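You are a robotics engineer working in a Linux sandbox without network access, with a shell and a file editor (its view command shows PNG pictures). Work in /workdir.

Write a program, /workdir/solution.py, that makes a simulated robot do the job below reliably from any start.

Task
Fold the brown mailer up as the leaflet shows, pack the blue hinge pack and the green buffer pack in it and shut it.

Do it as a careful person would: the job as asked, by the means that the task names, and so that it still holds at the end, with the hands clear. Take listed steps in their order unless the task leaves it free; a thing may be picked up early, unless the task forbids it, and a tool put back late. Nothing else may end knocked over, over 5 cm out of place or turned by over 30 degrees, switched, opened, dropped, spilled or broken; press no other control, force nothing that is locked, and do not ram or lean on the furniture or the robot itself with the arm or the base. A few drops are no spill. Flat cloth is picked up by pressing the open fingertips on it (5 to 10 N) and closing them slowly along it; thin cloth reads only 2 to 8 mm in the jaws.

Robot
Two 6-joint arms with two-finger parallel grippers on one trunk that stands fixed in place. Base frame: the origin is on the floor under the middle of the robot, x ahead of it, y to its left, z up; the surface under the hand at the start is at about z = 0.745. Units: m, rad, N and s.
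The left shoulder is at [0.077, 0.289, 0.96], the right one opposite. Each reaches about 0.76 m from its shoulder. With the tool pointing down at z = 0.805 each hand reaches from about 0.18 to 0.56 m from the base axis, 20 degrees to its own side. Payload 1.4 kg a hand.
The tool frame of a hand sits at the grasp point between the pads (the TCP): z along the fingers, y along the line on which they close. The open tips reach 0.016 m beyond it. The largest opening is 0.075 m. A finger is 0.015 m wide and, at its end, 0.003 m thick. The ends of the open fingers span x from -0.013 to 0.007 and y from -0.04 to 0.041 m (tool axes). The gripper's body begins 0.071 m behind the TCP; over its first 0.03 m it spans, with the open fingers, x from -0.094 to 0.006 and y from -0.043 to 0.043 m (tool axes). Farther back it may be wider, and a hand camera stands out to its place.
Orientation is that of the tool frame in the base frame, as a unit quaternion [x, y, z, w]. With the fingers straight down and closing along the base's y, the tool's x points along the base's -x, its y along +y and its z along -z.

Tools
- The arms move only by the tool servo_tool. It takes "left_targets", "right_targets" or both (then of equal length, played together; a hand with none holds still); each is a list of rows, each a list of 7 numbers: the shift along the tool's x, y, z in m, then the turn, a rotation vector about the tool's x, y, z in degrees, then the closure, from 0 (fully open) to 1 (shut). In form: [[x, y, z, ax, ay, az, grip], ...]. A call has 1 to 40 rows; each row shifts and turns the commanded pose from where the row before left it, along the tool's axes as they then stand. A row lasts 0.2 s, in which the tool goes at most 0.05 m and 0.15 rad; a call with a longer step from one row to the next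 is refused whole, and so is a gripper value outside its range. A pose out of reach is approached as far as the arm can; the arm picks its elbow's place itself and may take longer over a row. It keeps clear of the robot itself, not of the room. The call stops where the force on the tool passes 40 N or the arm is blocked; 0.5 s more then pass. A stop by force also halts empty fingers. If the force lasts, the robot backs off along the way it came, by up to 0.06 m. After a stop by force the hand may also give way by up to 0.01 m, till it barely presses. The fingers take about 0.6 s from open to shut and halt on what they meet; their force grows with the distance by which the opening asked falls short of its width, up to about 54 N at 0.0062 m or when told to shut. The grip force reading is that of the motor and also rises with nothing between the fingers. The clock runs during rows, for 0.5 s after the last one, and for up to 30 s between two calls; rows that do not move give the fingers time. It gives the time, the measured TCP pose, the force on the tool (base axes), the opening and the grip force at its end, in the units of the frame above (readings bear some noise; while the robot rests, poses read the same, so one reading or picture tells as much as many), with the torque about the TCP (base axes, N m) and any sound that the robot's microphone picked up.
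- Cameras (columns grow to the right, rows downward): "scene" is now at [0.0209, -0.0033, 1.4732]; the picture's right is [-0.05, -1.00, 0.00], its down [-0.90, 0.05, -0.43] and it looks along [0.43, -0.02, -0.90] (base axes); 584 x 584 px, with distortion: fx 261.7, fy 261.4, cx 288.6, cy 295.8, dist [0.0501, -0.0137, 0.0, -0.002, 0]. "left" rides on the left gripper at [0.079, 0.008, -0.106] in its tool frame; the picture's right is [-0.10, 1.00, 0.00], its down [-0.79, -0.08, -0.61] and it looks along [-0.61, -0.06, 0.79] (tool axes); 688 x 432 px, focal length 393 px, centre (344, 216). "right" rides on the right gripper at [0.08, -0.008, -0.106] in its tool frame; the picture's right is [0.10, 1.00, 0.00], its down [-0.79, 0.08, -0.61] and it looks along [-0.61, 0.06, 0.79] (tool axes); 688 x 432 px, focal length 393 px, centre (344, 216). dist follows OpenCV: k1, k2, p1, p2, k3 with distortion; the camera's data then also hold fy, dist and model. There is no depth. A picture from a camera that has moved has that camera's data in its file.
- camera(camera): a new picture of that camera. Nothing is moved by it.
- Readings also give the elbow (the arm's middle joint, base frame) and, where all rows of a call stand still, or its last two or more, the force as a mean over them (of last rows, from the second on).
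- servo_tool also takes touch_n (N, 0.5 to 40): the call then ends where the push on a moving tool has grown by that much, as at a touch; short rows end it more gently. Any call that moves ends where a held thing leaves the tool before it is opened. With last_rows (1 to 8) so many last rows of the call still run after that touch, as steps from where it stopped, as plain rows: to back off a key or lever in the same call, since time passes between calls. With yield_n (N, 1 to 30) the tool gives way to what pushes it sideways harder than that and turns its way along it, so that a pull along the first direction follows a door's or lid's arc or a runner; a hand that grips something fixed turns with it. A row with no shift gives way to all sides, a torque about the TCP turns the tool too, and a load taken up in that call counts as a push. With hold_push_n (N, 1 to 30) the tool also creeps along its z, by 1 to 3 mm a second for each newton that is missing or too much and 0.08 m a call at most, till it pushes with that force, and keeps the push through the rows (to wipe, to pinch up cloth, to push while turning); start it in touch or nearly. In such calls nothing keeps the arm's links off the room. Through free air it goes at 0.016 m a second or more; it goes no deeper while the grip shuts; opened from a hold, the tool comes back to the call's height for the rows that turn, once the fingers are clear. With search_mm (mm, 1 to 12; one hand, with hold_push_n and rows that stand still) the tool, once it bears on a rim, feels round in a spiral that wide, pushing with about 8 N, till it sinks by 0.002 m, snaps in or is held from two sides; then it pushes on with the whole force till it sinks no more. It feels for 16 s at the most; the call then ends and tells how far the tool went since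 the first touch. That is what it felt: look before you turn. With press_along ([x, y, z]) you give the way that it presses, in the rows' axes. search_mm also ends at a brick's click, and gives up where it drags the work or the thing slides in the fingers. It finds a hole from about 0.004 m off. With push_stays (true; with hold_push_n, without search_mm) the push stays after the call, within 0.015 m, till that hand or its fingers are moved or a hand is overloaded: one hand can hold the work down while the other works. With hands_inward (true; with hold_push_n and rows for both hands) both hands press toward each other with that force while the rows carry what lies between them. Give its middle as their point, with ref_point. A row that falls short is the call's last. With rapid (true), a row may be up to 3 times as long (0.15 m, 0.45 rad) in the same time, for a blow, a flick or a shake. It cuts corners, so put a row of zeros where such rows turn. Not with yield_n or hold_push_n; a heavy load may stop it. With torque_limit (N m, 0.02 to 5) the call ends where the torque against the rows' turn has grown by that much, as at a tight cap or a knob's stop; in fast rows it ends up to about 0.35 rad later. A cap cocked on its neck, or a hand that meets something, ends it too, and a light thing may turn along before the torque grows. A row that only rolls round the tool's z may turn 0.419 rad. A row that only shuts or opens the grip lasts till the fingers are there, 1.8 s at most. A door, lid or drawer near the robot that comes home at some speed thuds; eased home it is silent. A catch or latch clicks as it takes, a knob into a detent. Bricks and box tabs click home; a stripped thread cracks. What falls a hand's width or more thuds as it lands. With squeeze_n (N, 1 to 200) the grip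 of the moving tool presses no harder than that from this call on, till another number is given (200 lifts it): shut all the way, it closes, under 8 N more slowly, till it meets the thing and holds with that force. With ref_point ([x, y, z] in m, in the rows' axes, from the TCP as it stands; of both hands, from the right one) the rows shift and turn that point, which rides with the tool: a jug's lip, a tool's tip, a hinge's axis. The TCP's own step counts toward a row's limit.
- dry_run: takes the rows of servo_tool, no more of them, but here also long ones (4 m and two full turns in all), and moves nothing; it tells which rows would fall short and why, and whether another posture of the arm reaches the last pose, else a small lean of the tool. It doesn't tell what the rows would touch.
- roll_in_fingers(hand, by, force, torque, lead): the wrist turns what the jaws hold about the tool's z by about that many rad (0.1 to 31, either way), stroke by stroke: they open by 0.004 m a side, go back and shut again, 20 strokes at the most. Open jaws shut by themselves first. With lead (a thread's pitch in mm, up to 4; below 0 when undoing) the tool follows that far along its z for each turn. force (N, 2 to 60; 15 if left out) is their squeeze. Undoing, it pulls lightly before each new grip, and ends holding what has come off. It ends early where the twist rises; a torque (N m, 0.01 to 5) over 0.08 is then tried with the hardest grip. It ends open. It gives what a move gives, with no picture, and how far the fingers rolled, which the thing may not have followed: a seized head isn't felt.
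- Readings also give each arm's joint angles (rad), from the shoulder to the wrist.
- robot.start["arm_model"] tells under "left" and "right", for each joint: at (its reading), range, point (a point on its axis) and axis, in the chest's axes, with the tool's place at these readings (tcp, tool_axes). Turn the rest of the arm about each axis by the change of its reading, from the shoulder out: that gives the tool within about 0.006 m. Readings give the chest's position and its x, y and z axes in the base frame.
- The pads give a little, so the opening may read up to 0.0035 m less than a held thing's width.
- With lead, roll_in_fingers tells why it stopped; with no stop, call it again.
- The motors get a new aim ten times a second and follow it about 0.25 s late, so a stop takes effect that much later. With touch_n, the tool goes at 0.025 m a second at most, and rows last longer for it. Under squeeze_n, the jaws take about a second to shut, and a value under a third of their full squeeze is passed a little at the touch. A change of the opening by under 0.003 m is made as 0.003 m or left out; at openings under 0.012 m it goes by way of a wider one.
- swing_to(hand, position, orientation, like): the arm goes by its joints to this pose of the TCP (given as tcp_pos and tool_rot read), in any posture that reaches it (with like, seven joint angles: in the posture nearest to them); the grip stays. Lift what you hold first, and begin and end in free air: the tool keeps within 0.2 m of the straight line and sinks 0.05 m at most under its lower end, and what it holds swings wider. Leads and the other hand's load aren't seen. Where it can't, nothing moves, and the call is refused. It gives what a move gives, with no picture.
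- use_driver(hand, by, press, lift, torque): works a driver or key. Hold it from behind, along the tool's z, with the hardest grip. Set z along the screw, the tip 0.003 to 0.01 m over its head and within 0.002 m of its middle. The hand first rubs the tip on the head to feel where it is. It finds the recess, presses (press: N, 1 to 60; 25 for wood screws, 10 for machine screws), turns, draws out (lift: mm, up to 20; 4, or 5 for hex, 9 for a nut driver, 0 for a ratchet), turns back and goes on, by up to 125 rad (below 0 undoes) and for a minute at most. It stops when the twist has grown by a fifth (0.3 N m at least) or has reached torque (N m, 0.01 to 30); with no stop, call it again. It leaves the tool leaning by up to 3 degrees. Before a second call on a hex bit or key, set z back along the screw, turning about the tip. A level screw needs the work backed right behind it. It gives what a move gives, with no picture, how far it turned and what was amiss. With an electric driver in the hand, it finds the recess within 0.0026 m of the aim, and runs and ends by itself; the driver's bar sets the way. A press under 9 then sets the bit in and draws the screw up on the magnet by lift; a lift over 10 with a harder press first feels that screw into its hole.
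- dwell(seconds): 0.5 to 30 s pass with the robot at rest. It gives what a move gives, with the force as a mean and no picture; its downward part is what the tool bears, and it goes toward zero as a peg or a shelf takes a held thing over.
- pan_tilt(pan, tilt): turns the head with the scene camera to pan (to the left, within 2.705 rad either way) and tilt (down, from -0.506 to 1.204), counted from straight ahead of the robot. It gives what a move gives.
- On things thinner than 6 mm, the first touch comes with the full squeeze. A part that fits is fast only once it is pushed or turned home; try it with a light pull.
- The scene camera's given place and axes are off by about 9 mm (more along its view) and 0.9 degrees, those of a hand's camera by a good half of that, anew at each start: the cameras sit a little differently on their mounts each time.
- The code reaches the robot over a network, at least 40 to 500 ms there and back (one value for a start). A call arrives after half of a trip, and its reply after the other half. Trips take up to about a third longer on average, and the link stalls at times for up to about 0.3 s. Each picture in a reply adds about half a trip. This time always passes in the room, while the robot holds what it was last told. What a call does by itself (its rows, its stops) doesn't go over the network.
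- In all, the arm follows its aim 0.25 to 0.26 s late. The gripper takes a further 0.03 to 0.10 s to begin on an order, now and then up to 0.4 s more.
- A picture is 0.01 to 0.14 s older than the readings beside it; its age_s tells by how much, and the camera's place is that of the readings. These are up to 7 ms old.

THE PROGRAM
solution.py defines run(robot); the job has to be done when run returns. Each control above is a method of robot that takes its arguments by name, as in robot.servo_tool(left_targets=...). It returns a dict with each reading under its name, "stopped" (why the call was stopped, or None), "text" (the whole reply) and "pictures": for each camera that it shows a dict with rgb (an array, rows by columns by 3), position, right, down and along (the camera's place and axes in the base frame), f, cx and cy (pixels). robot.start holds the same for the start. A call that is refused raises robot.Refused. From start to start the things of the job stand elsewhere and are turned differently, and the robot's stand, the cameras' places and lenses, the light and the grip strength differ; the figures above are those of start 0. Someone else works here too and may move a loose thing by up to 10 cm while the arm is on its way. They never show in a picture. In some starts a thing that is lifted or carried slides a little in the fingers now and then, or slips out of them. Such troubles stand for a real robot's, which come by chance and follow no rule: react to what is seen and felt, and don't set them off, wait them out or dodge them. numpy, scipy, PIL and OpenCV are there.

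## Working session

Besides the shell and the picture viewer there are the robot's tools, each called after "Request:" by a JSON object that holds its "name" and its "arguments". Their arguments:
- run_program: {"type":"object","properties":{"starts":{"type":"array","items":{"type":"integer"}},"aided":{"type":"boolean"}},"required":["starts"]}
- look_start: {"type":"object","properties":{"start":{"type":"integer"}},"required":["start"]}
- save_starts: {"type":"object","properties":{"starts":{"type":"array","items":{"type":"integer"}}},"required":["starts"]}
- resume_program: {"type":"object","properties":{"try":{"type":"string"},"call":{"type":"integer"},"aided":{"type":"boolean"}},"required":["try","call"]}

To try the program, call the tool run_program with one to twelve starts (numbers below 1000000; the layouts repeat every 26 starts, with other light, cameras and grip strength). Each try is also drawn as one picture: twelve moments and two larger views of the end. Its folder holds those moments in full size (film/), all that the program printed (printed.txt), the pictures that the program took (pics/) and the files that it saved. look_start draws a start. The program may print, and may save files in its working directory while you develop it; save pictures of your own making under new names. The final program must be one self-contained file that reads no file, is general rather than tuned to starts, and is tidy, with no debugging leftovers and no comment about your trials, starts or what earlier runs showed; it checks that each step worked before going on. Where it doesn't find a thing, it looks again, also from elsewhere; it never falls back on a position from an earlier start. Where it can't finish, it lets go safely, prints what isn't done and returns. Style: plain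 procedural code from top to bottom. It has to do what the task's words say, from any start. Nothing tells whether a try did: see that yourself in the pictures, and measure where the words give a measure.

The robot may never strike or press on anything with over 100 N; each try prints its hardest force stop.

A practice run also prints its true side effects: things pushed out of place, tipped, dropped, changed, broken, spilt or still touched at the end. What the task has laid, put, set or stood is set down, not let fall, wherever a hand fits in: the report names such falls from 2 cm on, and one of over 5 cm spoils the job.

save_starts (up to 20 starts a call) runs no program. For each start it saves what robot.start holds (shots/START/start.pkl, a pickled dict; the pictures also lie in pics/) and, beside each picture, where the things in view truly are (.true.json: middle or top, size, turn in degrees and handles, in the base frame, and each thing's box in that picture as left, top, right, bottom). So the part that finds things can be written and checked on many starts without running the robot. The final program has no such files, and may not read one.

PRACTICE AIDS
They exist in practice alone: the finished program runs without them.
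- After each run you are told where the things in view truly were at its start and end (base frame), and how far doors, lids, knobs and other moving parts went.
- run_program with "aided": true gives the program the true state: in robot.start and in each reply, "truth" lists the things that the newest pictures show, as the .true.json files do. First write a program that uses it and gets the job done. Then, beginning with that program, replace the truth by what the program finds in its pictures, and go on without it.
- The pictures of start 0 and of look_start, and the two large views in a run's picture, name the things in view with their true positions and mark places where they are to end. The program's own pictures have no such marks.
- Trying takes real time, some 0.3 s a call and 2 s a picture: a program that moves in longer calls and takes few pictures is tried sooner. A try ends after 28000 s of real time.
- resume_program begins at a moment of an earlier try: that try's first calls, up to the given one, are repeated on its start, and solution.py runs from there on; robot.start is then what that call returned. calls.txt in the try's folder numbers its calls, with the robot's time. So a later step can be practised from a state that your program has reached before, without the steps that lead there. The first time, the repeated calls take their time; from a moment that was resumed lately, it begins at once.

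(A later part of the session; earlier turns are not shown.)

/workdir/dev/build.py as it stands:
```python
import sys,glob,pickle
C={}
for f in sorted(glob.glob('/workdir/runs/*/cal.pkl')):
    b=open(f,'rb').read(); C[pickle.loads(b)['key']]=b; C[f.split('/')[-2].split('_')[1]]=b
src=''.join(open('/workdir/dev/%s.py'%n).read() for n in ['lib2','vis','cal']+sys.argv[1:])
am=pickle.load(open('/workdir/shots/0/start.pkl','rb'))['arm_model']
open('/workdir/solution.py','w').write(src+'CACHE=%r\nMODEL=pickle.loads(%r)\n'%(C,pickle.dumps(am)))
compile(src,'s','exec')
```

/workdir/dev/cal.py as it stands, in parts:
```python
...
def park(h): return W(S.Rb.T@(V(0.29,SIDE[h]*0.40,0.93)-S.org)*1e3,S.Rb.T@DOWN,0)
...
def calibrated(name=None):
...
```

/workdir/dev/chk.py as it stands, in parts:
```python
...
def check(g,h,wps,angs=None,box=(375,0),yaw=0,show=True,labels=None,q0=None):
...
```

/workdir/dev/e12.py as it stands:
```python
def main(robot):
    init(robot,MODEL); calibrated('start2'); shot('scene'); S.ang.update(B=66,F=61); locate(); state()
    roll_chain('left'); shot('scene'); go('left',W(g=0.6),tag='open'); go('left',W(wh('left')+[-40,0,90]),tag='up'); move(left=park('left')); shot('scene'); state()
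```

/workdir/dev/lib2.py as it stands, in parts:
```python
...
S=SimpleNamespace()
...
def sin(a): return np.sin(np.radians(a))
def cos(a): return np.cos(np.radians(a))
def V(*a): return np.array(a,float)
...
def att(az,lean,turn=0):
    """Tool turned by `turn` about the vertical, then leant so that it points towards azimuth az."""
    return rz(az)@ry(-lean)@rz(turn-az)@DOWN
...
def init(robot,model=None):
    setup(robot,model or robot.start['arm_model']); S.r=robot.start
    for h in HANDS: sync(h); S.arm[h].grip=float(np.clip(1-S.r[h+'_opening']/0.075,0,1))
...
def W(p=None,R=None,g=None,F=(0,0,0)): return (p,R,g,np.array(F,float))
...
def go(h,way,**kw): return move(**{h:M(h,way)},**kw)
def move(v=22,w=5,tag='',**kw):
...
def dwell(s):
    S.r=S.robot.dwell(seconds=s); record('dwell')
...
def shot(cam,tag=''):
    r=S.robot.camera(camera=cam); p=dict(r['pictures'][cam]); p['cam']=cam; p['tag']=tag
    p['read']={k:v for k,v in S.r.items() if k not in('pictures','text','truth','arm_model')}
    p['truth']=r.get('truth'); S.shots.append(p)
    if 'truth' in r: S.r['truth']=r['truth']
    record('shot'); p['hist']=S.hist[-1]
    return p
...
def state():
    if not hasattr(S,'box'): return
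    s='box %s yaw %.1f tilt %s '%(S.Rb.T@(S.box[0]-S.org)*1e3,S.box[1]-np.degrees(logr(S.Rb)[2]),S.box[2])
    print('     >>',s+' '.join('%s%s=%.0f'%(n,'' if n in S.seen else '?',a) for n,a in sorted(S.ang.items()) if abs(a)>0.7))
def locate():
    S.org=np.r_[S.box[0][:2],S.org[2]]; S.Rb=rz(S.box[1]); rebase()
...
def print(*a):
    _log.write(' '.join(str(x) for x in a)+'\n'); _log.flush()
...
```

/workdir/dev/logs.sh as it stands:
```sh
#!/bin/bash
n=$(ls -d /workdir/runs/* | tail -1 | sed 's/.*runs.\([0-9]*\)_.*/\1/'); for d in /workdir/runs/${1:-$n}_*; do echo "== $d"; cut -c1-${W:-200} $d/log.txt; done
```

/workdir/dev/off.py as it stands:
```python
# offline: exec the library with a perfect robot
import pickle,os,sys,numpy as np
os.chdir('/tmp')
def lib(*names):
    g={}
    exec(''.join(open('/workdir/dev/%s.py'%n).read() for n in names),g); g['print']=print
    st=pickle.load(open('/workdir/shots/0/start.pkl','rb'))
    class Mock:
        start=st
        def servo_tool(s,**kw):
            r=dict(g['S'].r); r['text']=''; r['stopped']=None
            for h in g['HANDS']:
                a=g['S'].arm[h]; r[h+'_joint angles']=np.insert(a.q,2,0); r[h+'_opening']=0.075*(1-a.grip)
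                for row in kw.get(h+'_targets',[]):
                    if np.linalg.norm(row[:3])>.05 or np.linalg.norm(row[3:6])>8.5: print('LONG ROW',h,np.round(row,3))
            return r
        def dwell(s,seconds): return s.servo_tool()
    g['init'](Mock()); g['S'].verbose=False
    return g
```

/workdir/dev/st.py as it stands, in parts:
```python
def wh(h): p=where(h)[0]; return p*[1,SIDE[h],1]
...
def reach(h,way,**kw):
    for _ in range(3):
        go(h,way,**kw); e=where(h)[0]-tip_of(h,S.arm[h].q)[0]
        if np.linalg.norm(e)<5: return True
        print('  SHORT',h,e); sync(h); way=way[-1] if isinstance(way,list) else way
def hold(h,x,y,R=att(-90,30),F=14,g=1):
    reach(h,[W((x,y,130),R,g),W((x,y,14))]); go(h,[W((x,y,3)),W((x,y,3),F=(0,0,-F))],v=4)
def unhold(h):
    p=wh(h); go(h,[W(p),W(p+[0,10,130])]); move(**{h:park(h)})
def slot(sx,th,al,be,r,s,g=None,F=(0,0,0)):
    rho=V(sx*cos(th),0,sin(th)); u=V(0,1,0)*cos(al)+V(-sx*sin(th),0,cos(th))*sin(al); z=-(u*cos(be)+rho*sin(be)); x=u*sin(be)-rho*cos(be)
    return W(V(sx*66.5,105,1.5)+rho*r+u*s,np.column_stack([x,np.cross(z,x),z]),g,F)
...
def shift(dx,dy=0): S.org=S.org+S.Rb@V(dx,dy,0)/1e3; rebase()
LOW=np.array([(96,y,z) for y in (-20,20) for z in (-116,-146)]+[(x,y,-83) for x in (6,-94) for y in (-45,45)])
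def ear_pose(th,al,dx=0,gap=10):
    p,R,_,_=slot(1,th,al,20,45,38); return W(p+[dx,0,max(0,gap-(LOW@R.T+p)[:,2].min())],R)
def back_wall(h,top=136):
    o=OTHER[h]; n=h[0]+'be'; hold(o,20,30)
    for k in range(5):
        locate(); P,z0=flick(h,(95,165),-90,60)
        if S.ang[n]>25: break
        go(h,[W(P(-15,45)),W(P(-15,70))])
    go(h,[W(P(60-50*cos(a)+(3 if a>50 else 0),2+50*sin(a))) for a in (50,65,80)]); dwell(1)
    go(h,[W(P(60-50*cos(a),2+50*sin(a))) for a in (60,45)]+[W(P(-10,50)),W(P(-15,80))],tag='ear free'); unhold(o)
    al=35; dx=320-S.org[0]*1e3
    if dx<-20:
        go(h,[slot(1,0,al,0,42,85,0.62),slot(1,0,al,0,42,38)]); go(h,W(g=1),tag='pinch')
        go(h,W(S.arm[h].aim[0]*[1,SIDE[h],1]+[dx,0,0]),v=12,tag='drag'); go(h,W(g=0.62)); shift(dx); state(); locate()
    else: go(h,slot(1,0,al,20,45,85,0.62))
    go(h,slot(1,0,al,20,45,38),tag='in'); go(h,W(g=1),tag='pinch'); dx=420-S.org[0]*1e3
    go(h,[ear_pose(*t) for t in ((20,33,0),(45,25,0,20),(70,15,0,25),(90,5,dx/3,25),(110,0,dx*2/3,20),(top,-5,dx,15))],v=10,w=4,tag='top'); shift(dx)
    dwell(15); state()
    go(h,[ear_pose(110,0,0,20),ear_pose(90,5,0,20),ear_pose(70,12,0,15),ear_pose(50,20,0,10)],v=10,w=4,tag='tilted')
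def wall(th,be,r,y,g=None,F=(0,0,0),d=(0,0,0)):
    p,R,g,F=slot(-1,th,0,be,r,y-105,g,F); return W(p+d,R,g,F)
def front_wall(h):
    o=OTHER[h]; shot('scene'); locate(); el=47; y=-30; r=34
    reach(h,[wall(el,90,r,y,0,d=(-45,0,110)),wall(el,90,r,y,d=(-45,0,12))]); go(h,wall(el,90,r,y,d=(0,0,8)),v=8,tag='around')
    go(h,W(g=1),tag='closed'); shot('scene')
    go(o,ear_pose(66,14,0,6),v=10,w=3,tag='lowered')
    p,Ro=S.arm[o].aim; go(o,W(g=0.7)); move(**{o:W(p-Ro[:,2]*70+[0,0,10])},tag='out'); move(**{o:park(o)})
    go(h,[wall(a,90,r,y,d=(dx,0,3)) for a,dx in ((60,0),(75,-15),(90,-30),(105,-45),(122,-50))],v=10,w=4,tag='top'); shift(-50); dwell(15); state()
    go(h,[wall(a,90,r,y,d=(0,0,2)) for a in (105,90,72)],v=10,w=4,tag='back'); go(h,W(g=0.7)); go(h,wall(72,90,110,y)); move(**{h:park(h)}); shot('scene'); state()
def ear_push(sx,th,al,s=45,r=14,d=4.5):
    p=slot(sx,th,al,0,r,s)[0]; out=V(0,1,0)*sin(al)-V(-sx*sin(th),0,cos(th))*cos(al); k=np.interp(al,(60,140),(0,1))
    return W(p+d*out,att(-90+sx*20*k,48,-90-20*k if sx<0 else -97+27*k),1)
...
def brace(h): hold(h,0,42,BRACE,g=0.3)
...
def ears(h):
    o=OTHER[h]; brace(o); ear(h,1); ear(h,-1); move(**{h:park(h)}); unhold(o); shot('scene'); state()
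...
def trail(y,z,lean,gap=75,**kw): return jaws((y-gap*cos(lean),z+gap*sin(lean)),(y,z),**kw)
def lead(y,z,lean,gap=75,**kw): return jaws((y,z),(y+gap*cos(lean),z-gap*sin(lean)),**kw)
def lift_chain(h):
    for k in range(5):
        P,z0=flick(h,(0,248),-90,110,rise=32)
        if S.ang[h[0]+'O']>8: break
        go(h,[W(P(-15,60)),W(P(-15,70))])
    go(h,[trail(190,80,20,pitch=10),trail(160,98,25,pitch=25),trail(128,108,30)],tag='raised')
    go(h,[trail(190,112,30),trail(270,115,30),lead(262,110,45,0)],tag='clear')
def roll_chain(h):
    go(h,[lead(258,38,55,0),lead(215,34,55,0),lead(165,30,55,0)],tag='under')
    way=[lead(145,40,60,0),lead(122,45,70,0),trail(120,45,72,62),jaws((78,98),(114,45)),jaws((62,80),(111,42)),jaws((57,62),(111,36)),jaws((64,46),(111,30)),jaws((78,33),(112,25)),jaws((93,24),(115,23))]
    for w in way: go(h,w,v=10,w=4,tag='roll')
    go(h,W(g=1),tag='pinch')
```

Request:
{"name": "resume_program", "arguments": {"try": "028_start2", "call": 83, "aided": true}}

```text
start 2: the program ran to its end; ended at 281 s after 17 calls; force stops 1, the hardest at 40 N; side effects: none; picture: runs/029_start2/film.png
truly, at the start (base frame, m): brown mailer middle [0.375, -0.025, 0.746], turned -90.0 degrees; blue hinge pack middle [0.44, 0.312, 0.755], turned 83.0 degrees; brown mailer inside top [0.379, -0.025, 0.748], turned -90.0 degrees; green buffer pack middle [0.389, -0.379, 0.754], turned -79.0 degrees; brown mailer left front ear middle [0.276, 0.11, 0.746], turned to -0.0 degrees (shut 90.0, open 0.0); brown mailer right front ear middle [0.276, -0.16, 0.746], turned to -0.0 degrees (shut 90.0, open 0.0); brown mailer front wall middle [0.275, -0.025, 0.746], turned to 0.0 degrees (shut 90.0, open 0.0); brown mailer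 left outer wall middle [0.375, 0.117, 0.746], turned to 0.0 degrees (shut 90.0, open 0.0); brown mailer right outer wall middle [0.375, -0.167, 0.746], turned to 0.0 degrees (shut 90.0, open 0.0); brown mailer right wall top middle [0.375, -0.205, 0.746], turned to 0.0 degrees (shut 90.0, open 0.0); brown mailer left wall top middle [0.375, 0.155, 0.746], turned to 0.0 degrees (shut 90.0, open 0.0); brown mailer right inner wall middle [0.375, -0.242, 0.746], turned to 0.0 degrees (shut 90.0, open 0.0); brown mailer left inner wall middle [0.375, 0.192, 0.746], turned to 0.0 degrees (shut 90.0, open 0.0); brown mailer right back ear middle [0.474, -0.16, 0.746], turned to 0.0 degrees (shut 90.0, open 0.0); brown mailer left back ear middle [0.474, 0.11, 0.746], turned to 0.0 degrees (shut 90.0, open 0.0); brown mailer back wall middle [0.476, -0.025, 0.746], turned to -0.0 degrees (shut 90.0, open 0.0)
truly, at the end (base frame, m): brown mailer middle [0.377, -0.063, 0.746], turned -82.0 degrees; blue hinge pack middle [0.439, 0.314, 0.755], turned 84.0 degrees; brown mailer inside top [0.381, -0.063, 0.748], turned -82.0 degrees; green buffer pack middle [0.389, -0.379, 0.754], turned -79.0 degrees; brown mailer back wall middle [0.464, -0.05, 0.773], turned to 51.9 degrees (shut 90.0, open 0.0); brown mailer front wall middle [0.291, -0.076, 0.773], turned to 52.4 degrees (shut 90.0, open 0.0); brown mailer right front ear middle [0.331, -0.186, 0.79], turned to 71.1 degrees (shut 90.0, open 0.0); brown mailer right back ear middle [0.459, -0.169, 0.789], turned to 67.4 degrees (shut 90.0, open 0.0); brown mailer right outer wall middle [0.398, -0.204, 0.747], turned to 0.0 degrees (shut 90.0, open 0.0); brown mailer left back ear middle [0.424, 0.052, 0.791], turned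 to 86.4 degrees (shut 90.0, open 0.0); brown mailer left front ear middle [0.3, 0.033, 0.791], turned to 86.0 degrees (shut 90.0, open 0.0); brown mailer left outer wall middle [0.359, 0.059, 0.777], turned to 62.7 degrees (shut 90.0, open 0.0); brown mailer right wall top middle [0.404, -0.241, 0.747], turned to 0.0 degrees (shut 90.0, open 0.0); brown mailer left inner wall middle [0.36, 0.053, 0.841], turned to -4.2 degrees (shut 90.0, open 0.0); brown mailer left wall top middle [0.357, 0.073, 0.81], turned to 63.5 degrees (shut 90.0, open 0.0); brown mailer lid middle [0.525, -0.041, 0.851], turned to -0.3 degrees (shut 90.0, open 0.0)
truly, parts that move: brown mailer left front ear turns from 90 (shut) to 0 (open) degrees: -0 at the start, -0 to 159.1 on the way, 86 at the end; brown mailer right front ear turns from 90 (shut) to 0 (open) degrees: -0 at the start, -0 to 71.8 on the way, 71.1 at the end; brown mailer front wall turns from 90 (shut) to 0 (open) degrees: 0 at the start, 0 to 67 on the way, 52.4 at the end; brown mailer left outer wall turns from 90 (shut) to 0 (open) degrees: 0 at the start, 0 to 118.7 on the way, 62.7 at the end; brown mailer right outer wall turns from 90 (shut) to 0 (open) degrees: 0 at the start, 0 to 0.2 on the way, 0 at the end; brown mailer right wall top turns from 90 (shut) to 0 (open) degrees: 0 at the start, 0 to 0 on the way, 0 at the end; brown mailer left wall top turns from 90 (shut) to 0 (open) degrees: 0 at the start, 0 to 103 on the way, 63.5 at the end; brown mailer right inner wall turns from 90 (shut) to 0 (open) degrees: 0 at the start, 0 to 0 on the way, 0 at the end
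```

```bash
cd /workdir; W=170 dev/logs.sh
```

```text
== /workdir/runs/029_start2
     >> box [0. 0. 0.] yaw 0.0 tilt 0 B=66 F=61 lI=3 lO=9 lT=31 rW=64 rbe=68 rfe=72
#2 under t=258 l at [ -7.9 188.2  33.6] err [-1.9 23.2  3.6] 5.6 F [-1.7, 1.7, 1.6] op 0.0
     >> box [0. 0. 0.] yaw 0.0 tilt 0 B=66 F=61 lI=16 lT=82 lbe=72 lfe=69 rW=64 rbe=68 rfe=72
#3 roll t=260 l at [ -6.9 168.6  38.3] err [-0.9 23.6 -1.7] 4.4 F [-0.2, 6.1, 1.8] op 0.0
     >> box [0. 0. 0.] yaw 0.0 tilt 0 B=66 F=61 lI=10 lO=15 lT=88 lbe=72 lfe=69 rW?=64 rbe=68 rfe=72
#4 roll t=261 l at [ -7.  159.5  43.9] err [-1.  37.5 -1.1] 7.7 F [0.0, 7.5, 3.3] op 0.0
     >> box [0. 0. 0.] yaw 0.0 tilt 0 B=66 F=61 lI=10 lO=22 lT=103 lbe=72 lfe=72 rW?=64 rbe=68 rfe=72
#5 roll t=265 l at [ -7.2 114.2  69.1] err [-1.2  3.8 -5.4] 1.5 F [0.0, 1.6, 1.3] op 62.2
     >> box [ 2.3 -7.3  0. ] yaw 0.0 tilt 0 B=67 F=62 lI=5 lO=62 lT=62 lbe=77 lfe=74 rW?=64 rbe=68 rfe=72
#6 roll t=267 l at [-6.9 97.5 71.3] err [-0.9  1.5 -0.2] 0.5 F [-0.7, 2.2, -1.8] op 65.1
     >> box [ 2.3 -7.3  0. ] yaw 0.0 tilt 0 B=66 F=61 lI=5 lO=75 lT=65 lbe=82 lfe=83 rW?=64 rbe=68 rfe=72
#7 roll t=268 l at [-5.6 81.2 70.5] err [ 0.4 -5.3  9.5] 2.4 F [-1.8, 1.8, 1.3] op 62.2
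     >> box [ 2.3 -7.3  0. ] yaw 0.0 tilt 0 B=66 F=62 lI=8 lO=89 lT=62 lbe=107 lfe=108 rW?=64 rbe=68 rfe=72
#8 roll t=270 l at [-5.9 69.8 65.2] err [  0.1 -14.2  16.2] 4.5 F [-3.0, 4.2, 5.6] op 59.9
     >> box [ 2.3 -7.3  0. ] yaw 0.0 tilt 0 B=71 F=66 lI=13 lO=99 lT=58 lbe=129 lfe=130 rW?=64 rbe=68 rfe=72
#9 roll t=271 l at [-5.1 68.5 62.2] err [  0.9 -19.   24.2] 6.0 F [-4.6, 4.0, 11.1] op 50.7
     >> box [ 2.3 -7.3  0. ] yaw 0.0 tilt 0 B=68 F=67 lI=21 lO=103 lT=55 lbe=139 lfe=138 rW?=64 rbe=68 rfe=72
#10 roll t=272 l at [-2.8 69.3 60.2] err [  3.2 -25.7  31.2] 7.3 F [-7.6, 4.3, 17.0] op 36.6
     >> box [ 3.3 -7.4  0. ] yaw 0.0 tilt 0 B=65 F=65 lI=13 lO=108 lT=66 lbe=149 lfe=149 rW?=64 rbe=68 rfe=72
#11 roll t=273 l at [ 1.8 68.7 52.5] err [  7.8 -35.3  29. ] 8.1 F [-5.8, 0.3, 12.9] op 21.8
     >> box [ 3.3 -7.4  0. ] yaw 0.0 tilt 0 B=51 F=52 lI=10 lO=118 lT=95 lbe=159 lfe=159 rW?=64 rbe=68 rfe=72
  STOP stopped in row 1 (right hand): the force on the tool passed its limit at 40 N (the readings are from after the stop); the commanded pose is now the measured one
#12 pinch t=274 l at [ 5.6 60.2 65.5] err [0. 0. 0.] 0.0 F [-1.1, 1.0, 3.4] op 0.0
     >> box [  6.3 -16.7   0. ] yaw 0.0 tilt 0 B=47 F=48 lI=-5 lO=119 lT=80 lbe=152 lfe=153 rW?=64 rbe=68 rfe=71
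#14 open t=275 l at [ 7.1 62.2 64.7] err [ 1.5  2.  -0.8] 0.4 F [-0.6, 2.4, 3.4] op 30.0
     >> box [  6.3 -26.8   0. ] yaw 1.0 tilt 0 B=47 F=48 lI=-5 lO=116 lT=65 lbe=142 lfe=142 rW?=64 rbe=67 rfe=71
#15 up t=276 l at [-33.6  66.3 145.1] err [-0.7  4.1 -9.6] 1.8 F [0.0, 0.3, -1.1] op 30.0
     >> box [  0.5 -35.2   0. ] yaw 3.0 tilt 0 B=52 F=52 lI=-4 lO=63 lT=64 lbe=86 lfe=86 rW=63 rbe=67 rfe=71
     >> box [  0.5 -35.2   0. ] yaw 3.0 tilt 0 B=52 F=52 lI=-4 lO=63 lT=64 lbe=86 lfe=86 rW=63 rbe=67 rfe=71
```

```bash
cd /workdir/dev; cat > /tmp/a.py <<'E'
import sys; sys.path.insert(0,'/workdir/dev')
import off,chk,numpy as np
g=off.lib('lib2','vis','cal','st'); globals().update({k:v for k,v in g.items() if not k.startswith('__')})
print(np.degrees(S.arm['left'].lim).round().T)
P=((0,35,0),(20,33,0),(45,25,0,20),(70,15,0,25),(90,5,33,25),(110,0,66,20),(136,-5,100,15),(150,-15,100,10),(165,-25,100,10),(170,-35,100,10))
for by in (-25,50):
  chk.check(g,'left',[ear_pose(*t) for t in P],box=(320,by),labels=[p[:2] for p in P])
E
python3 /tmp/a.py
```

```text
[[-146.  -86.    4.  -86.    4. -116.]
 [ 171.  116.  173.   86.  176.  116.]]
(0, 35) [112. 136.  23.] err 0 0 q [  7.  76.  50.  78.  36. -16.] z fing -12 body 13 plate 163 
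(20, 33) [102. 137.  36.] err 0 0 q [  8.  54.  85.  45.  37. -15.] z fing 4 body 50 plate 182 
(45, 25) [ 87. 139.  45.] err 0 0 q [  7.  39. 112.  14.  33. -24.] z fing 15 body 39 plate 155 
(70, 15) [ 73. 142.  67.] err 0 0 q [  6.  29. 128.  -3.  27. -40.] z fing 48 body 25 plate 159 
(90, 5) [ 96. 143.  76.] err 0 0 q [  4.  31. 124.   1.  22. -64.] z fing 70 body 25 plate 179 
(110, 0) [117. 143.  74.] err 0 0 q [  4.  31. 126.  -8.  22. -79.] z fing 55 body 20 plate 172 
(136, -5) [136. 143.  56.] err 0 0 q [  5.  38. 132. -32.  23. -95.] z fing 23 body 15 plate 149 
(150, -15) [132. 142.  33.] err 0 0 q [   6.   41.  132.  -28.   28. -116.] z fing -4 body 22 plate 146 
(165, -25) [127. 139.  29.] err 0 8 q [  10.   43.  142.  -53.   38. -116.] z fing -7 body 28 plate 98 
(170, -35) [126. 136.  31.] err 1 15 q [  15.   38.  145.  -52.   51. -116.] z fing -2 body 41 plate 82 
(0, 35) [112. 136.  23.] err 0 1 q [ -2.  77.  49.  86.  41. -27.] z fing -12 body 13 plate 167 
(20, 33) [102. 137.  36.] err 0 0 q [ -2.  57.  80.  60.  39. -31.] z fing 4 body 50 plate 182 
(45, 25) [ 87. 139.  45.] err 0 0 q [ -5.  42. 105.  36.  32. -45.] z fing 15 body 39 plate 155 
(70, 15) [ 73. 142.  67.] err 0 0 q [ -7.  33. 118.  30.  24. -70.] z fing 48 body 25 plate 159 
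(90, 5) [ 96. 143.  76.] err 0 0 q [ -8.  36. 112.  40.  20. -99.] z fing 70 body 25 plate 185 
(110, 0) [117. 143.  74.] err 0 0 q [  -8.   36.  114.   33.   19. -115.] z fing 55 body 20 plate 177 
(136, -5) [136. 143.  56.] err 0 3 q [  -8.   37.  128.   -6.   18. -116.] z fing 23 body 15 plate 160 
(150, -15) [132. 142.  33.] err 1 10 q [  -6.   41.  138.  -35.   24. -116.] z fing -4 body 22 plate 120 
(165, -25) [127. 139.  29.] err 1 17 q [  -4.   47.  147.  -63.   31. -116.] z fing -7 body 28 plate 80 
(170, -35) [126. 136.  31.] err 1 24 q [   1.   42.  151.  -64.   43. -116.] z fing -2 body 41 plate 68 
```

```bash
cd /workdir/dev; cat > /tmp/a.py <<'E'
import sys; sys.path.insert(0,'/workdir/dev')
import off,chk,numpy as np
g=off.lib('lib2','vis','cal','st'); globals().update({k:v for k,v in g.items() if not k.startswith('__')})
def ep(th,al,be,dx=0,gap=10):
    p,R,_,_=slot(1,th,al,be,45,38); return W(p+[dx,0,max(0,gap-(LOW@R.T+p)[:,2].min())],R)
for be in (20,28,35):
  for al in (-15,-25,-35):
    for X in (380,420,460):
      out=[]
      for by in (-125,-75,-25,0):
        d=X-320
        P=[ep(0,35,be),ep(20,33,be),ep(45,25,be,0,20),ep(70,15,be,0,25),ep(90,5,be,d/3,25),ep(110,0,be,d*2/3,20),ep(136,-5,be,d,12),ep(150,al/2-3,be,d),ep(168,al,be,d)]
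        w0=chk.check(g,'left',P[:1],box=(320,by),show=False); w=chk.check(g,'left',P[1:],box=(320,by),show=False)
        out.append('%2d/%2d %2d/%2d pl%3d'%(w0[0],w0[1],w[0],w[1],w[3]))
      print(be,al,X,'lift %.0f'%(P[-1][0]-slot(1,168,al,be,45,38)[0])[2],' | '.join(out))
E
python3 /tmp/a.py
```

```text
20 -15 380 lift 7  0/ 0  0/ 0 pl 48 |  0/ 0  0/ 0 pl 50 |  0/ 0  0/ 0 pl 58 |  0/ 0  0/ 4 pl 53
20 -15 420 lift 7  0/ 0  0/ 0 pl 88 |  0/ 0  0/ 0 pl 91 |  0/ 0  0/ 1 pl 97 |  0/ 0  0/ 4 pl 93
20 -15 460 lift 7  0/ 0  0/ 0 pl118 |  0/ 0  0/ 0 pl125 |  0/ 0  0/ 1 pl129 |  0/ 0  0/ 4 pl126
20 -25 380 lift 0  0/ 0  0/ 0 pl 62 |  0/ 0  0/ 1 pl 61 |  0/ 0  0/ 7 pl 51 |  0/ 0  1/11 pl 46
20 -25 420 lift 0  0/ 0  0/ 0 pl102 |  0/ 0  0/ 3 pl 99 |  0/ 0  0/ 8 pl 90 |  0/ 0  1/11 pl 86
20 -25 460 lift 0  0/ 0  0/ 0 pl138 |  0/ 0  0/ 4 pl137 |  0/ 0  0/ 9 pl130 |  0/ 0  1/11 pl126
20 -35 380 lift 0  0/ 0  0/ 2 pl 72 |  0/ 0  0/ 7 pl 63 |  0/ 0  1/13 pl 52 |  0/ 0  1/16 pl 49
20 -35 420 lift 0  0/ 0  0/ 4 pl107 |  0/ 0  0/ 9 pl 98 |  0/ 0  1/14 pl 88 |  0/ 0  1/17 pl 84
20 -35 460 lift 0  0/ 0  0/ 6 pl138 |  0/ 0  1/10 pl136 |  0/ 0  1/16 pl127 |  0/ 0  1/18 pl123
28 -15 380 lift 6  0/ 4  0/ 1 pl 30 |  0/ 4  0/ 2 pl 31 |  0/ 5  0/ 1 pl 33 |  0/ 6  0/ 0 pl 35
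28 -15 420 lift 6  0/ 4  0/ 0 pl 66 |  0/ 4  0/ 0 pl 67 |  0/ 5  0/ 0 pl 71 |  0/ 6  0/ 0 pl 76
28 -15 460 lift 6  0/ 4  0/ 0 pl106 |  0/ 4  0/ 0 pl107 |  0/ 5  0/ 0 pl113 |  0/ 6  0/ 0 pl117
28 -25 380 lift 0  0/ 4  0/ 0 pl 39 |  0/ 4  0/ 0 pl 38 |  0/ 5  0/ 2 pl 37 |  0/ 6  0/ 6 pl 33
28 -25 420 lift 0  0/ 4  0/ 0 pl 78 |  0/ 4  0/ 0 pl 79 |  0/ 5  0/ 4 pl 75 |  0/ 6  0/ 6 pl 72
28 -25 460 lift 0  0/ 4  0/ 0 pl118 |  0/ 4  0/ 0 pl120 |  0/ 5  0/ 4 pl115 |  0/ 6  0/ 7 pl112
28 -35 380 lift 0  0/ 4  0/ 0 pl 53 |  0/ 4  0/ 3 pl 49 |  0/ 5  1/ 8 pl 42 |  0/ 6  1/12 pl 40
28 -35 420 lift 0  0/ 4  0/ 0 pl 90 |  0/ 4  0/ 5 pl 82 |  0/ 5  1/10 pl 74 |  0/ 6  1/13 pl 70
28 -35 460 lift 0  0/ 4  0/ 2 pl127 |  0/ 4  0/ 6 pl120 |  0/ 5  1/11 pl113 |  0/ 6  1/14 pl109
35 -15 380 lift 5  1/10  0/ 3 pl 17 |  1/11  0/ 5 pl 18 |  1/12  0/ 5 pl 22 |  1/13  0/ 4 pl 24
35 -15 420 lift 5  1/10  0/ 0 pl 50 |  1/11  0/ 1 pl 50 |  1/12  0/ 1 pl 52 |  1/13  0/ 0 pl 54
35 -15 460 lift 5  1/10  0/ 0 pl 89 |  1/11  0/ 0 pl 89 |  1/12  0/ 0 pl 92 |  1/13  0/ 0 pl 95
35 -25 380 lift 0  1/10  0/ 0 pl 22 |  1/11  0/ 0 pl 21 |  1/12  0/ 0 pl 22 |  1/13  0/ 1 pl 21
35 -25 420 lift 0  1/10  0/ 0 pl 60 |  1/11  0/ 0 pl 59 |  1/12  0/ 0 pl 61 |  1/13  0/ 2 pl 59
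35 -25 460 lift 0  1/10  0/ 0 pl 99 |  1/11  0/ 0 pl 99 |  1/12  0/ 1 pl101 |  1/13  0/ 3 pl 99
35 -35 380 lift 0  1/10  0/ 0 pl 37 |  1/11  0/ 0 pl 38 |  1/12  0/ 5 pl 35 |  1/13  0/ 8 pl 30
35 -35 420 lift 0  1/10  0/ 0 pl 71 |  1/11  0/ 1 pl 68 |  1/12  0/ 6 pl 61 |  1/13  1/ 9 pl 58
35 -35 460 lift 0  1/10  0/ 0 pl110 |  1/11  0/ 3 pl105 |  1/12  0/ 8 pl100 |  1/13  1/10 pl 97
```

```bash
cd /workdir/dev; python3 - <<'E'
s=open('st.py').read()
s=s.replace("def back_wall(h,top=136):","def back_wall(h,top=168):")
s=s.replace("(110,0,dx*2/3,20),(top,-5,dx,15))]","(110,0,dx*2/3,20),(136,-5,dx,12),(152,-11,dx),(top,-17,dx))]").replace("    dwell(15); state()\n    go(h,[ear_pose(110,0,0,20),ear_pose(90,5,0,20),ear_pose(70,12,0,15),ear_pose(50,20,0,10)]","    dwell(5); state()\n    go(h,[ear_pose(152,-11),ear_pose(136,-5,0,12),ear_pose(110,0,0,15),ear_pose(90,8,0,12),ear_pose(68,17,0,10)]")
a=s.index("    go(o,ear_pose(66,14,0,6)"); b=s.index("def ear_push")
s=s[:a]+'''    go(o,ear_pose(80,16,0,6),v=10,w=3,tag='lowered')
    p,Ro=S.arm[o].aim; go(o,W(g=0.7)); move(**{o:W(p-Ro[:,2]*70+[0,0,10])},tag='out'); move(**{o:park(o)})
    r=28; go(h,[wall(a,90,r,y,d=(dx,0,2)) for a,dx in ((60,0),(75,-15),(90,-35),(105,-50))],v=10,w=4,tag='top'); shift(-50)
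    go(h,[wall(a,90,r,y) for a in (85,58)],v=10,w=4,tag='back'); go(h,W(g=0.7)); go(h,wall(58,90,120,y)); state()
def press_front(h,top=170):
    o=OTHER[h]; hold(o,0,205,F=22); R=att(0,20,-90); y=-40
    P=lambda a,r=50,F=0:W(V(-66.5-r*cos(a)-4.5*sin(a),y,1.5+r*sin(a)-4.5*cos(a)),R,1,V(sin(a),0,cos(a))*F)
    reach(h,[W((-135,y,100),R,1),W((-130,y,45))]); go(h,[P(a,F=a/45) for a in (40,60,80,100,120,140,155,top)],v=10,tag='pressed'); dwell(5); state()
    go(h,[P(140),P(110,55),P(80,60),W((-100,y,120))]); move(**{h:park(h)}); unhold(o); shot('scene'); state()
'''+s[b:]
s=s.replace("    go(h,[trail(190,80,20,pitch=10),trail(160,98,25,pitch=25),trail(128,108,30)],tag='raised')\n    go(h,[trail(190,112,30),trail(270,115,30),lead(262,110,45,0)],tag='clear')",
"""    go(h,[trail(198,50,42,pitch=5),trail(173,37,58,pitch=10)],tag='deep'); go(h,[trail(160,52,55,pitch=20),trail(135,69,40),trail(107,72,30)],v=12,tag='raised'); dwell(3)
    go(h,[trail(135,69,35),trail(170,62,35),trail(235,115,35),trail(270,130,35),lead(250,80,55,0)],tag='clear')""")
s=s.replace("go(h,[lead(258,38,55,0),lead(215,34,55,0),lead(165,30,55,0)],tag='under')","go(h,[lead(240,45,58,0),lead(200,34,60,0),lead(155,32,60,0)],tag='under')").replace("way=[lead(145,40,60,0),","way=[lead(138,40,65,0),")
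open('st.py','w').write(s)
open('e12.py','w').write('''def main(robot):
    init(robot); calibrated(); move(left=park('left'),right=park('right'))
    h='left' if S.org[1]<0 else 'right'; o=OTHER[h]
    back_wall(h); front_wall(o); locate(); press_front(o)
    locate(); ears('left'); locate(); ears('right'); locate()
    brace('right'); lift_chain('left'); roll_chain('left'); shot('scene'); go('left',W(g=0.6),tag='open'); go('left',W(wh('left')+[-40,0,90]),tag='up'); move(left=park('left')); shot('scene'); state()
''')
E
cd ..; python3 dev/build.py st e12
```

```text
(no output)
```

Request:
{"name": "run_program", "arguments": {"starts": [2], "aided": true}}

```text
start 2: the program ran to its end; ended at 338 s after 146 calls; force stops 0; side effects: spares mailer is still touched; picture: runs/030_start2/film.png
truly, at the start (base frame, m): brown mailer middle [0.375, -0.025, 0.746], turned -90.0 degrees; blue hinge pack middle [0.44, 0.312, 0.755], turned 83.0 degrees; brown mailer inside top [0.379, -0.025, 0.748], turned -90.0 degrees; green buffer pack middle [0.389, -0.379, 0.754], turned -79.0 degrees; brown mailer left front ear middle [0.276, 0.11, 0.746], turned to -0.0 degrees (shut 90.0, open 0.0); brown mailer right front ear middle [0.276, -0.16, 0.746], turned to -0.0 degrees (shut 90.0, open 0.0); brown mailer front wall middle [0.275, -0.025, 0.746], turned to 0.0 degrees (shut 90.0, open 0.0); brown mailer left outer wall middle [0.375, 0.117, 0.746], turned to 0.0 degrees (shut 90.0, open 0.0); brown mailer right outer wall middle [0.375, -0.167, 0.746], turned to 0.0 degrees (shut 90.0, open 0.0); brown mailer right wall top middle [0.375, -0.205, 0.746], turned to 0.0 degrees (shut 90.0, open 0.0); brown mailer left wall top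 middle [0.375, 0.155, 0.746], turned to 0.0 degrees (shut 90.0, open 0.0); brown mailer right inner wall middle [0.375, -0.242, 0.746], turned to 0.0 degrees (shut 90.0, open 0.0); brown mailer left inner wall middle [0.375, 0.192, 0.746], turned to 0.0 degrees (shut 90.0, open 0.0); brown mailer right back ear middle [0.474, -0.16, 0.746], turned to 0.0 degrees (shut 90.0, open 0.0); brown mailer left back ear middle [0.474, 0.11, 0.746], turned to 0.0 degrees (shut 90.0, open 0.0); brown mailer back wall middle [0.476, -0.025, 0.746], turned to -0.0 degrees (shut 90.0, open 0.0)
truly, at the end (base frame, m): brown mailer middle [0.428, -0.054, 0.746], turned -85.0 degrees; blue hinge pack middle [0.407, 0.319, 0.755], turned 70.0 degrees; brown mailer inside top [0.432, -0.054, 0.748], turned -85.0 degrees; green buffer pack middle [0.389, -0.379, 0.754], turned -79.0 degrees; brown mailer right front ear middle [0.394, -0.172, 0.784], turned to 73.5 degrees (shut 90.0, open 0.0); brown mailer right outer wall middle [0.441, -0.196, 0.746], turned to 0.0 degrees (shut 90.0, open 0.0); brown mailer front wall middle [0.355, -0.061, 0.78], turned to 79.1 degrees (shut 90.0, open 0.0); brown mailer right back ear middle [0.499, -0.171, 0.787], turned to 54.9 degrees (shut 90.0, open 0.0); brown mailer back wall middle [0.51, -0.047, 0.777], turned to 62.2 degrees (shut 90.0, open 0.0); brown mailer right wall top middle [0.445, -0.234, 0.747], turned to 0.0 degrees (shut 90.0, open 0.0); brown mailer right inner wall middle [0.448, -0.27, 0.747], turned to -0.0 degrees (shut 90.0, open 0.0); brown mailer lid middle [0.556, -0.043, 0.864], turned to -0.4 degrees (shut 90.0, open 0.0); brown mailer right lid wing middle [0.568, -0.165, 0.865], turned to 0.3 degrees (shut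 90.0, open 0.0); brown mailer left back ear middle [0.473, 0.064, 0.789], turned to 72.4 degrees (shut 90.0, open 0.0); brown mailer left outer wall middle [0.415, 0.087, 0.747], turned to 0.7 degrees (shut 90.0, open 0.0); brown mailer left front ear middle [0.344, 0.073, 0.779], turned to 2.3 degrees (shut 90.0, open 0.0)
truly, parts that move: brown mailer left front ear turns from 90 (shut) to 0 (open) degrees: -0 at the start, -24.9 to 14.4 on the way, 2.3 at the end; brown mailer right front ear turns from 90 (shut) to 0 (open) degrees: -0 at the start, -24.9 to 130 on the way, 73.5 at the end; brown mailer front wall turns from 90 (shut) to 0 (open) degrees: 0 at the start, 0 to 147.2 on the way, 79.1 at the end; brown mailer left outer wall turns from 90 (shut) to 0 (open) degrees: 0 at the start, -2 to 2.5 on the way, 0.7 at the end; brown mailer right outer wall turns from 90 (shut) to 0 (open) degrees: 0 at the start, 0 to 0.7 on the way, 0 at the end; brown mailer right wall top turns from 90 (shut) to 0 (open) degrees: 0 at the start, 0 to 0 on the way, 0 at the end; brown mailer left wall top turns from 90 (shut) to 0 (open) degrees: 0 at the start, -0.7 to 1.5 on the way, -0.7 at the end; brown mailer right inner wall turns from 90 (shut) to 0 (open) degrees: 0 at the start, 0 to 0 on the way, -0 at the end
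```

```bash
cd /workdir; W=170 dev/logs.sh | tail -n +14
```

```text
     >> box [-1. -1.  1.] yaw 0.0 tilt 0 lbe=35
  IK short top left 7 [122.  141.3  24.5] [0.1 2.6] [   7.1   50.2  143.3  -67.    30.6 -120.4]
#21 top t=55 l at [123.3 133.6  47.8] err [ 1.2 -7.7 23.3] 12.8 F [-0.3, 2.4, 8.4] op 3.7
     >> box [88.9 -7.2  9. ] yaw -5.0 tilt 7 B=143 F=7 lO=2 lbe=-12
     >> box [-6.3 -6.2  7. ] yaw -4.0 tilt 5 B=144 F=5 lO=2 lbe=-15
#23 tilted t=67 l at [ 86.7 139.1  49.2] err [13.6 -2.3  0.7] 7.7 F [-1.7, 0.4, 1.3] op 1.9
     >> box [ 30.5 -20.7   5. ] yaw 12.0 tilt 3 B=65 F=1 lT=1 lbe=4 lfe=1 rfe=1
#26 around t=75 r at [-96.8  28.5  29.2] err [-7.2 -1.5 -5.1] 1.7 F [-3.5, -0.5, 2.1] op 75.1
     >> box [ 2.  -0.4  4. ] yaw 0.0 tilt 3 B=65 F=1 lT=1 lbe=4 lfe=1 rfe=1
#27 closed t=76 r at [-88.1  28.   35.9] err [ 1.6 -2.   1.6] 0.9 F [-1.6, -2.0, 2.9] op 2.2
     >> box [ 5.1 -0.1  4. ] yaw 0.0 tilt 3 B=65 F=43 lT=1 lbe=4 lfe=1 rfe=1
#29 lowered t=78 l at [ 76.6 142.8  53.4] err [12.6  1.3  1.1] 8.9 F [0.1, 4.4, 4.3] op 1.9
     >> box [ 7.4 -3.7  8. ] yaw 1.0 tilt 4 B=75 F=43 lO=2 lT=1 lbe=16 lfe=1 rfe=1
#31 out t=80 l at [ 65.2 202.8  85. ] err [14.9 -1.9 -4.1] 9.0 F [1.9, -1.0, -2.0] op 22.9
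     >> box [ 7.  -0.6  5. ] yaw 0.0 tilt 4 B=75 F=41 lO=1 lT=1 lbe=6 lfe=1 rfe=1
#33 top t=88 r at [-91.8  30.7  39.4] err [17.4  0.7  8.9] 4.4 F [-0.8, -1.2, 1.9] op 2.2
     >> box [-27.7   4.2   1. ] yaw 0.0 tilt 0 B=75 F=100 lT=1 lbe=6 lfe=1 rbe=-6 rfe=1
#34 back t=91 r at [-75.3  31.1  34.2] err [6.  1.1 9. ] 2.2 F [0.9, 1.8, -0.2] op 2.2
     >> box [14.   4.1  0. ] yaw 0.0 tilt 0 B=75 F=56 lT=1 lbe=6 lfe=1 rbe=-6 rfe=1
     >> box [14.   4.1  0. ] yaw 0.0 tilt 0 B=75 F=49 lT=1 lbe=6 lfe=1 rbe?=-6 rfe=1
  SHORT left [ 2.1 -0.5 10.8]
  SHORT left [-5.9  0.9 -5. ]
#42 pressed t=108 r at [-35.1  40.8  31.7] err [-17.1   0.8  17.1] 2.9 F [-8.5, -2.0, 16.2] op 0.0
     >> box [0. 0. 0.] yaw 1.0 tilt 0 B=75 F=141 lbe=6 lfe=-7 rbe=-6 rfe=-7
     >> box [0. 0. 0.] yaw 1.0 tilt 0 B=75 F=147 lbe=6 lfe=-25 rbe=-6 rfe=-25
     >> box [0. 0. 1.] yaw 1.0 tilt 0 B?=75 F?=85 lbe=6 lfe=-9 rbe=-6 rfe=-9
  SHORT left [ 1.6  6.  -2.6]
  SHORT left [ 5.7  5.7 -2.1]
  SHORT left [ 2.4 -4.6  3.3]
#54 ear t=147 l at [28.3 68.2 33.5] err [-9.  -8.2  5.6] 2.0 F [-2.1, 1.0, 2.2] op 0.0
     >> box [ 3.6 -1.9  0. ] yaw -3.0 tilt 0 B=75 F=85 lW=1 lbe=128 lfe=-9 rbe=-6 rfe=-9
#57 free t=155 l at [ 25.  179.7 139. ] err [-4.4 -8.9  6.7] 3.0 F [-1.0, -1.0, -1.4] op 0.0
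     >> box [ 3.6 -1.9  0. ] yaw -3.0 tilt 0 B=74 F=85 lW=1 lbe=73 lfe=-9 rbe=-6 rfe=-9
  SHORT left [-2.9 -5.9  3.6]
#60 ear t=162 l at [-49.4  91.6  11.2] err [-16.2  15.3 -11.3] 6.1 F [-5.2, 2.9, -0.3] op 0.0
     >> box [ 16.3 -13.3   1. ] yaw -9.0 tilt 0 B=74 F=104 lO=-2 lT=2 lW?=1 lbe=72 lfe=14 rbe=-6 rfe=-9
#63 free t=170 l at [-25.  192.7 119.8] err [ 2.2 -3.   0.7] 0.7 F [-0.6, 0.2, -1.5] op 0.0
     >> box [ 16.3 -13.3   0. ] yaw -9.0 tilt 0 B=74 F=85 lT=1 lW?=1 lbe?=72 lfe=2 rbe=-6 rfe=-9
     >> box [ 16.3 -13.3   0. ] yaw -9.0 tilt 0 B?=74 F=85 lT=1 lW=1 lbe?=72 lfe=2 rbe=-6 rfe=-9
  SHORT right [ 0.8 -8.3 -2. ]
  SHORT right [ 0.3 -7.  -0.5]
  SHORT right [ 1.4 -5.6 -0.3]
#73 ear t=202 r at [ 35.7 -51.4  51.4] err [-2.1 25.  23. ] 3.7 F [1.4, -0.1, -0.1] op 0.0
     >> box [3.2 1.7 0. ] yaw 1.0 tilt 0 B=62 F=85 lT=1 lW?=1 lbe=72 lfe=2 rbe=55 rfe=-9
#76 free t=209 r at [  31.1 -155.9  161.8] err [-1.9 19.9 18.8] 3.5 F [0.5, 0.0, -0.5] op 0.0
     >> box [3.2 1.7 0. ] yaw 1.0 tilt 0 B=62 F=85 lT=1 lW?=1 lbe=72 lfe=2 rbe=55 rfe?=-9
  IK short  right 0 [ -84.9 -228.6  107. ] [0.2 2.4] [ -16.2   24.7  108.2   68.8   46.4 -117.6]
  SHORT right [ 0.  22.7 16.7]
#79 ear t=217 r at [-27.6 -75.7  27.3] err [5.6 0.7 4.9] 1.4 F [-2.0, 0.7, 0.3] op 0.0
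     >> box [3.2 1.7 0. ] yaw 1.0 tilt 0 B=62 F=79 lT=1 lW?=1 lbe=72 lfe=2 rbe=55 rfe=130
#82 free t=225 r at [ -25.  -195.8  128.5] err [1.5 0.7 4.9] 1.0 F [-1.0, 0.3, -1.0] op 0.0
     >> box [3.2 1.7 0. ] yaw 1.0 tilt 0 B=62 F=79 lT=1 lW?=1 lbe=72 lfe=2 rbe=55 rfe=74
     >> box [3.1 0.7 0. ] yaw 1.0 tilt 0 B?=62 F=79 lT=1 lW?=1 lbe=72 lfe=2 rbe=55 rfe=74
  SHORT right [0.1 2.3 5.2]
  SHORT right [-4.7 -0.3 -6.9]
flick left (0, 248) z0 2.6 err [ 3.3 -3.   3.1]
     >> box [0. 0. 0.] yaw 0.0 tilt 0 B=62 F=79 lW=1 lbe=72 lfe=2 rbe=55 rfe=74
flick left (0, 248) z0 1.6 err [ 3.2 -2.8  3.4]
     >> box [0. 0. 0.] yaw 0.0 tilt 0 B=62 F=79 lW=1 lbe=72 lfe=2 rbe=55 rfe=74
flick left (0, 248) z0 2.3 err [ 3.6 -2.8  3.5]
     >> box [0. 0. 0.] yaw 0.0 tilt 0 B=62 F=79 lW=1 lbe=72 lfe=2 rbe=55 rfe=74
flick left (0, 248) z0 1.8 err [ 3.6 -3.8  4.6]
     >> box [0. 0. 0.] yaw 0.0 tilt 0 B=62 F=79 lW=1 lbe=72 lfe=2 rbe=55 rfe=74
flick left (0, 248) z0 0.3 err [ 1.8 -0.2  4.5]
     >> box [0. 0. 0.] yaw 0.0 tilt 0 B=62 F=79 lW=1 lbe=72 lfe=2 rbe=55 rfe=74
#126 deep t=303 l at [ -5.7 150.9  68.4] err [ 0.3 -2.2 -0.4] 0.3 F [0.8, 0.6, 1.8] op 75.1
     >> box [0. 0. 0.] yaw 0.0 tilt 0 B=62 F=79 lW=1 lbe=72 lfe=2 rbe=55 rfe=74
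#127 raised t=305 l at [-4.  72.6 90.4] err [ 2.  -2.  -0.4] 0.2 F [-1.5, 0.0, 0.0] op 75.1
     >> box [0. 0. 0.] yaw 0.0 tilt 0 B=62 F=79 lW=1 lbe=72 lfe=2 rbe=55 rfe=74
#129 clear t=313 l at [ -3.6 248.4  80.9] err [ 2.4 -1.6  0.9] 0.2 F [-0.7, 1.4, -0.1] op 0.0
     >> box [0. 0. 0.] yaw 0.0 tilt 0 B=62 F=79 lW?=1 lbe=72 lfe=2 rbe=55 rfe=74
#130 under t=315 l at [ -4.4 152.9  32.6] err [ 1.6 -2.1  0.6] 0.4 F [-1.2, 2.1, 0.2] op 0.0
     >> box [0. 0. 0.] yaw 0.0 tilt 0 B=62 F=79 lW=1 lbe=72 lfe=2 rbe=55 rfe=74
#131 roll t=316 l at [ -4.7 135.8  40.4] err [ 1.3 -2.2  0.4] 0.4 F [-1.8, 1.3, 0.1] op 0.0
     >> box [0. 0. 0.] yaw 0.0 tilt 0 B=62 F=79 lW=1 lbe=72 lfe=2 rbe=55 rfe=74
#132 roll t=317 l at [ -4.1 120.6  45.3] err [ 1.9 -1.4  0.3] 0.5 F [-2.1, 2.3, 0.8] op 0.0
     >> box [0. 0. 0.] yaw 0.0 tilt 0 B=62 F=79 lW=1 lbe=72 lfe=2 rbe=55 rfe=74
#133 roll t=321 l at [ -6.2 109.1  73.2] err [-0.2 -1.3 -1.3] 0.4 F [0.2, 0.1, 0.8] op 62.2
     >> box [0. 0. 0.] yaw 0.0 tilt 0 B=62 F=79 lW=1 lbe=72 lfe=2 rbe=55 rfe=74
#134 roll t=323 l at [-2.8 92.6 74.9] err [ 3.2 -3.4  3.4] 1.0 F [-0.1, -0.6, -0.3] op 65.1
     >> box [0. 0. 0.] yaw 0.0 tilt 0 B=62 F=79 lW=1 lbe=72 lfe=2 rbe=55 rfe=74
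#135 roll t=325 l at [-2.9 85.2 63. ] err [ 3.1 -1.3  2. ] 0.6 F [-1.2, 0.5, -1.2] op 62.2
     >> box [0. 0. 0.] yaw 0.0 tilt 0 B=62 F=79 lW=1 lbe=72 lfe=2 rbe=55 rfe=74
#136 roll t=327 l at [-2.6 82.4 50.3] err [ 3.4 -1.6  1.3] 0.7 F [-1.3, 0.9, 0.6] op 58.8
     >> box [0. 0. 0.] yaw 0.0 tilt 0 B=62 F=79 lW=1 lbe=72 lfe=2 rbe=55 rfe=74
#137 roll t=328 l at [-3.4 86.4 38.7] err [ 2.6 -1.1  0.7] 0.6 F [-1.7, 1.0, 0.8] op 49.6
     >> box [0. 0. 0.] yaw 0.0 tilt 0 B=62 F=79 lW=1 lbe=72 lfe=2 rbe=55 rfe=74
#138 roll t=329 l at [-3.7 93.2 30.4] err [ 2.3 -1.8  1.4] 0.6 F [-2.5, 0.9, -0.2] op 35.5
     >> box [0. 0. 0.] yaw 0.0 tilt 0 B=62 F=79 lW=1 lbe=72 lfe=2 rbe=55 rfe=74
#139 roll t=330 l at [ -3.4 102.3  25. ] err [ 2.6 -1.7  1.5] 0.4 F [-2.2, 1.0, 0.4] op 21.5
     >> box [0.1 1.  0. ] yaw 0.0 tilt 0 B=62 F=79 lW=1 lbe=72 lfe=2 rbe=55 rfe=74
#140 pinch t=331 l at [ -4.  102.9  24.5] err [ 2.  -1.1  1. ] 0.3 F [-0.3, 0.3, 0.6] op 0.0
     >> box [0.1 1.  0. ] yaw 0.0 tilt 0 B=62 F=79 lW=1 lbe=72 lfe=2 rbe=55 rfe=74
#142 open t=332 l at [ -4.  102.9  24.5] err [ 2.  -1.1  1. ] 0.3 F [1.2, 0.2, 0.2] op 30.0
     >> box [0.1 1.  0. ] yaw 0.0 tilt 0 B=62 F=79 lW=1 lbe=72 lfe=2 rbe=55 rfe=74
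#143 up t=334 l at [-42.7 100.4 117.4] err [ 1.3 -2.4  2.9] 0.4 F [0.5, 0.5, -0.2] op 30.0
     >> box [0.1 1.  0. ] yaw 0.0 tilt 0 B=62 F=79 lW?=1 lbe=72 lfe=2 rbe=55 rfe=74
     >> box [0.1 1.  0. ] yaw 0.0 tilt 0 B=62 F=79 lW?=1 lbe=72 lfe=2 rbe=55 rfe=74
```

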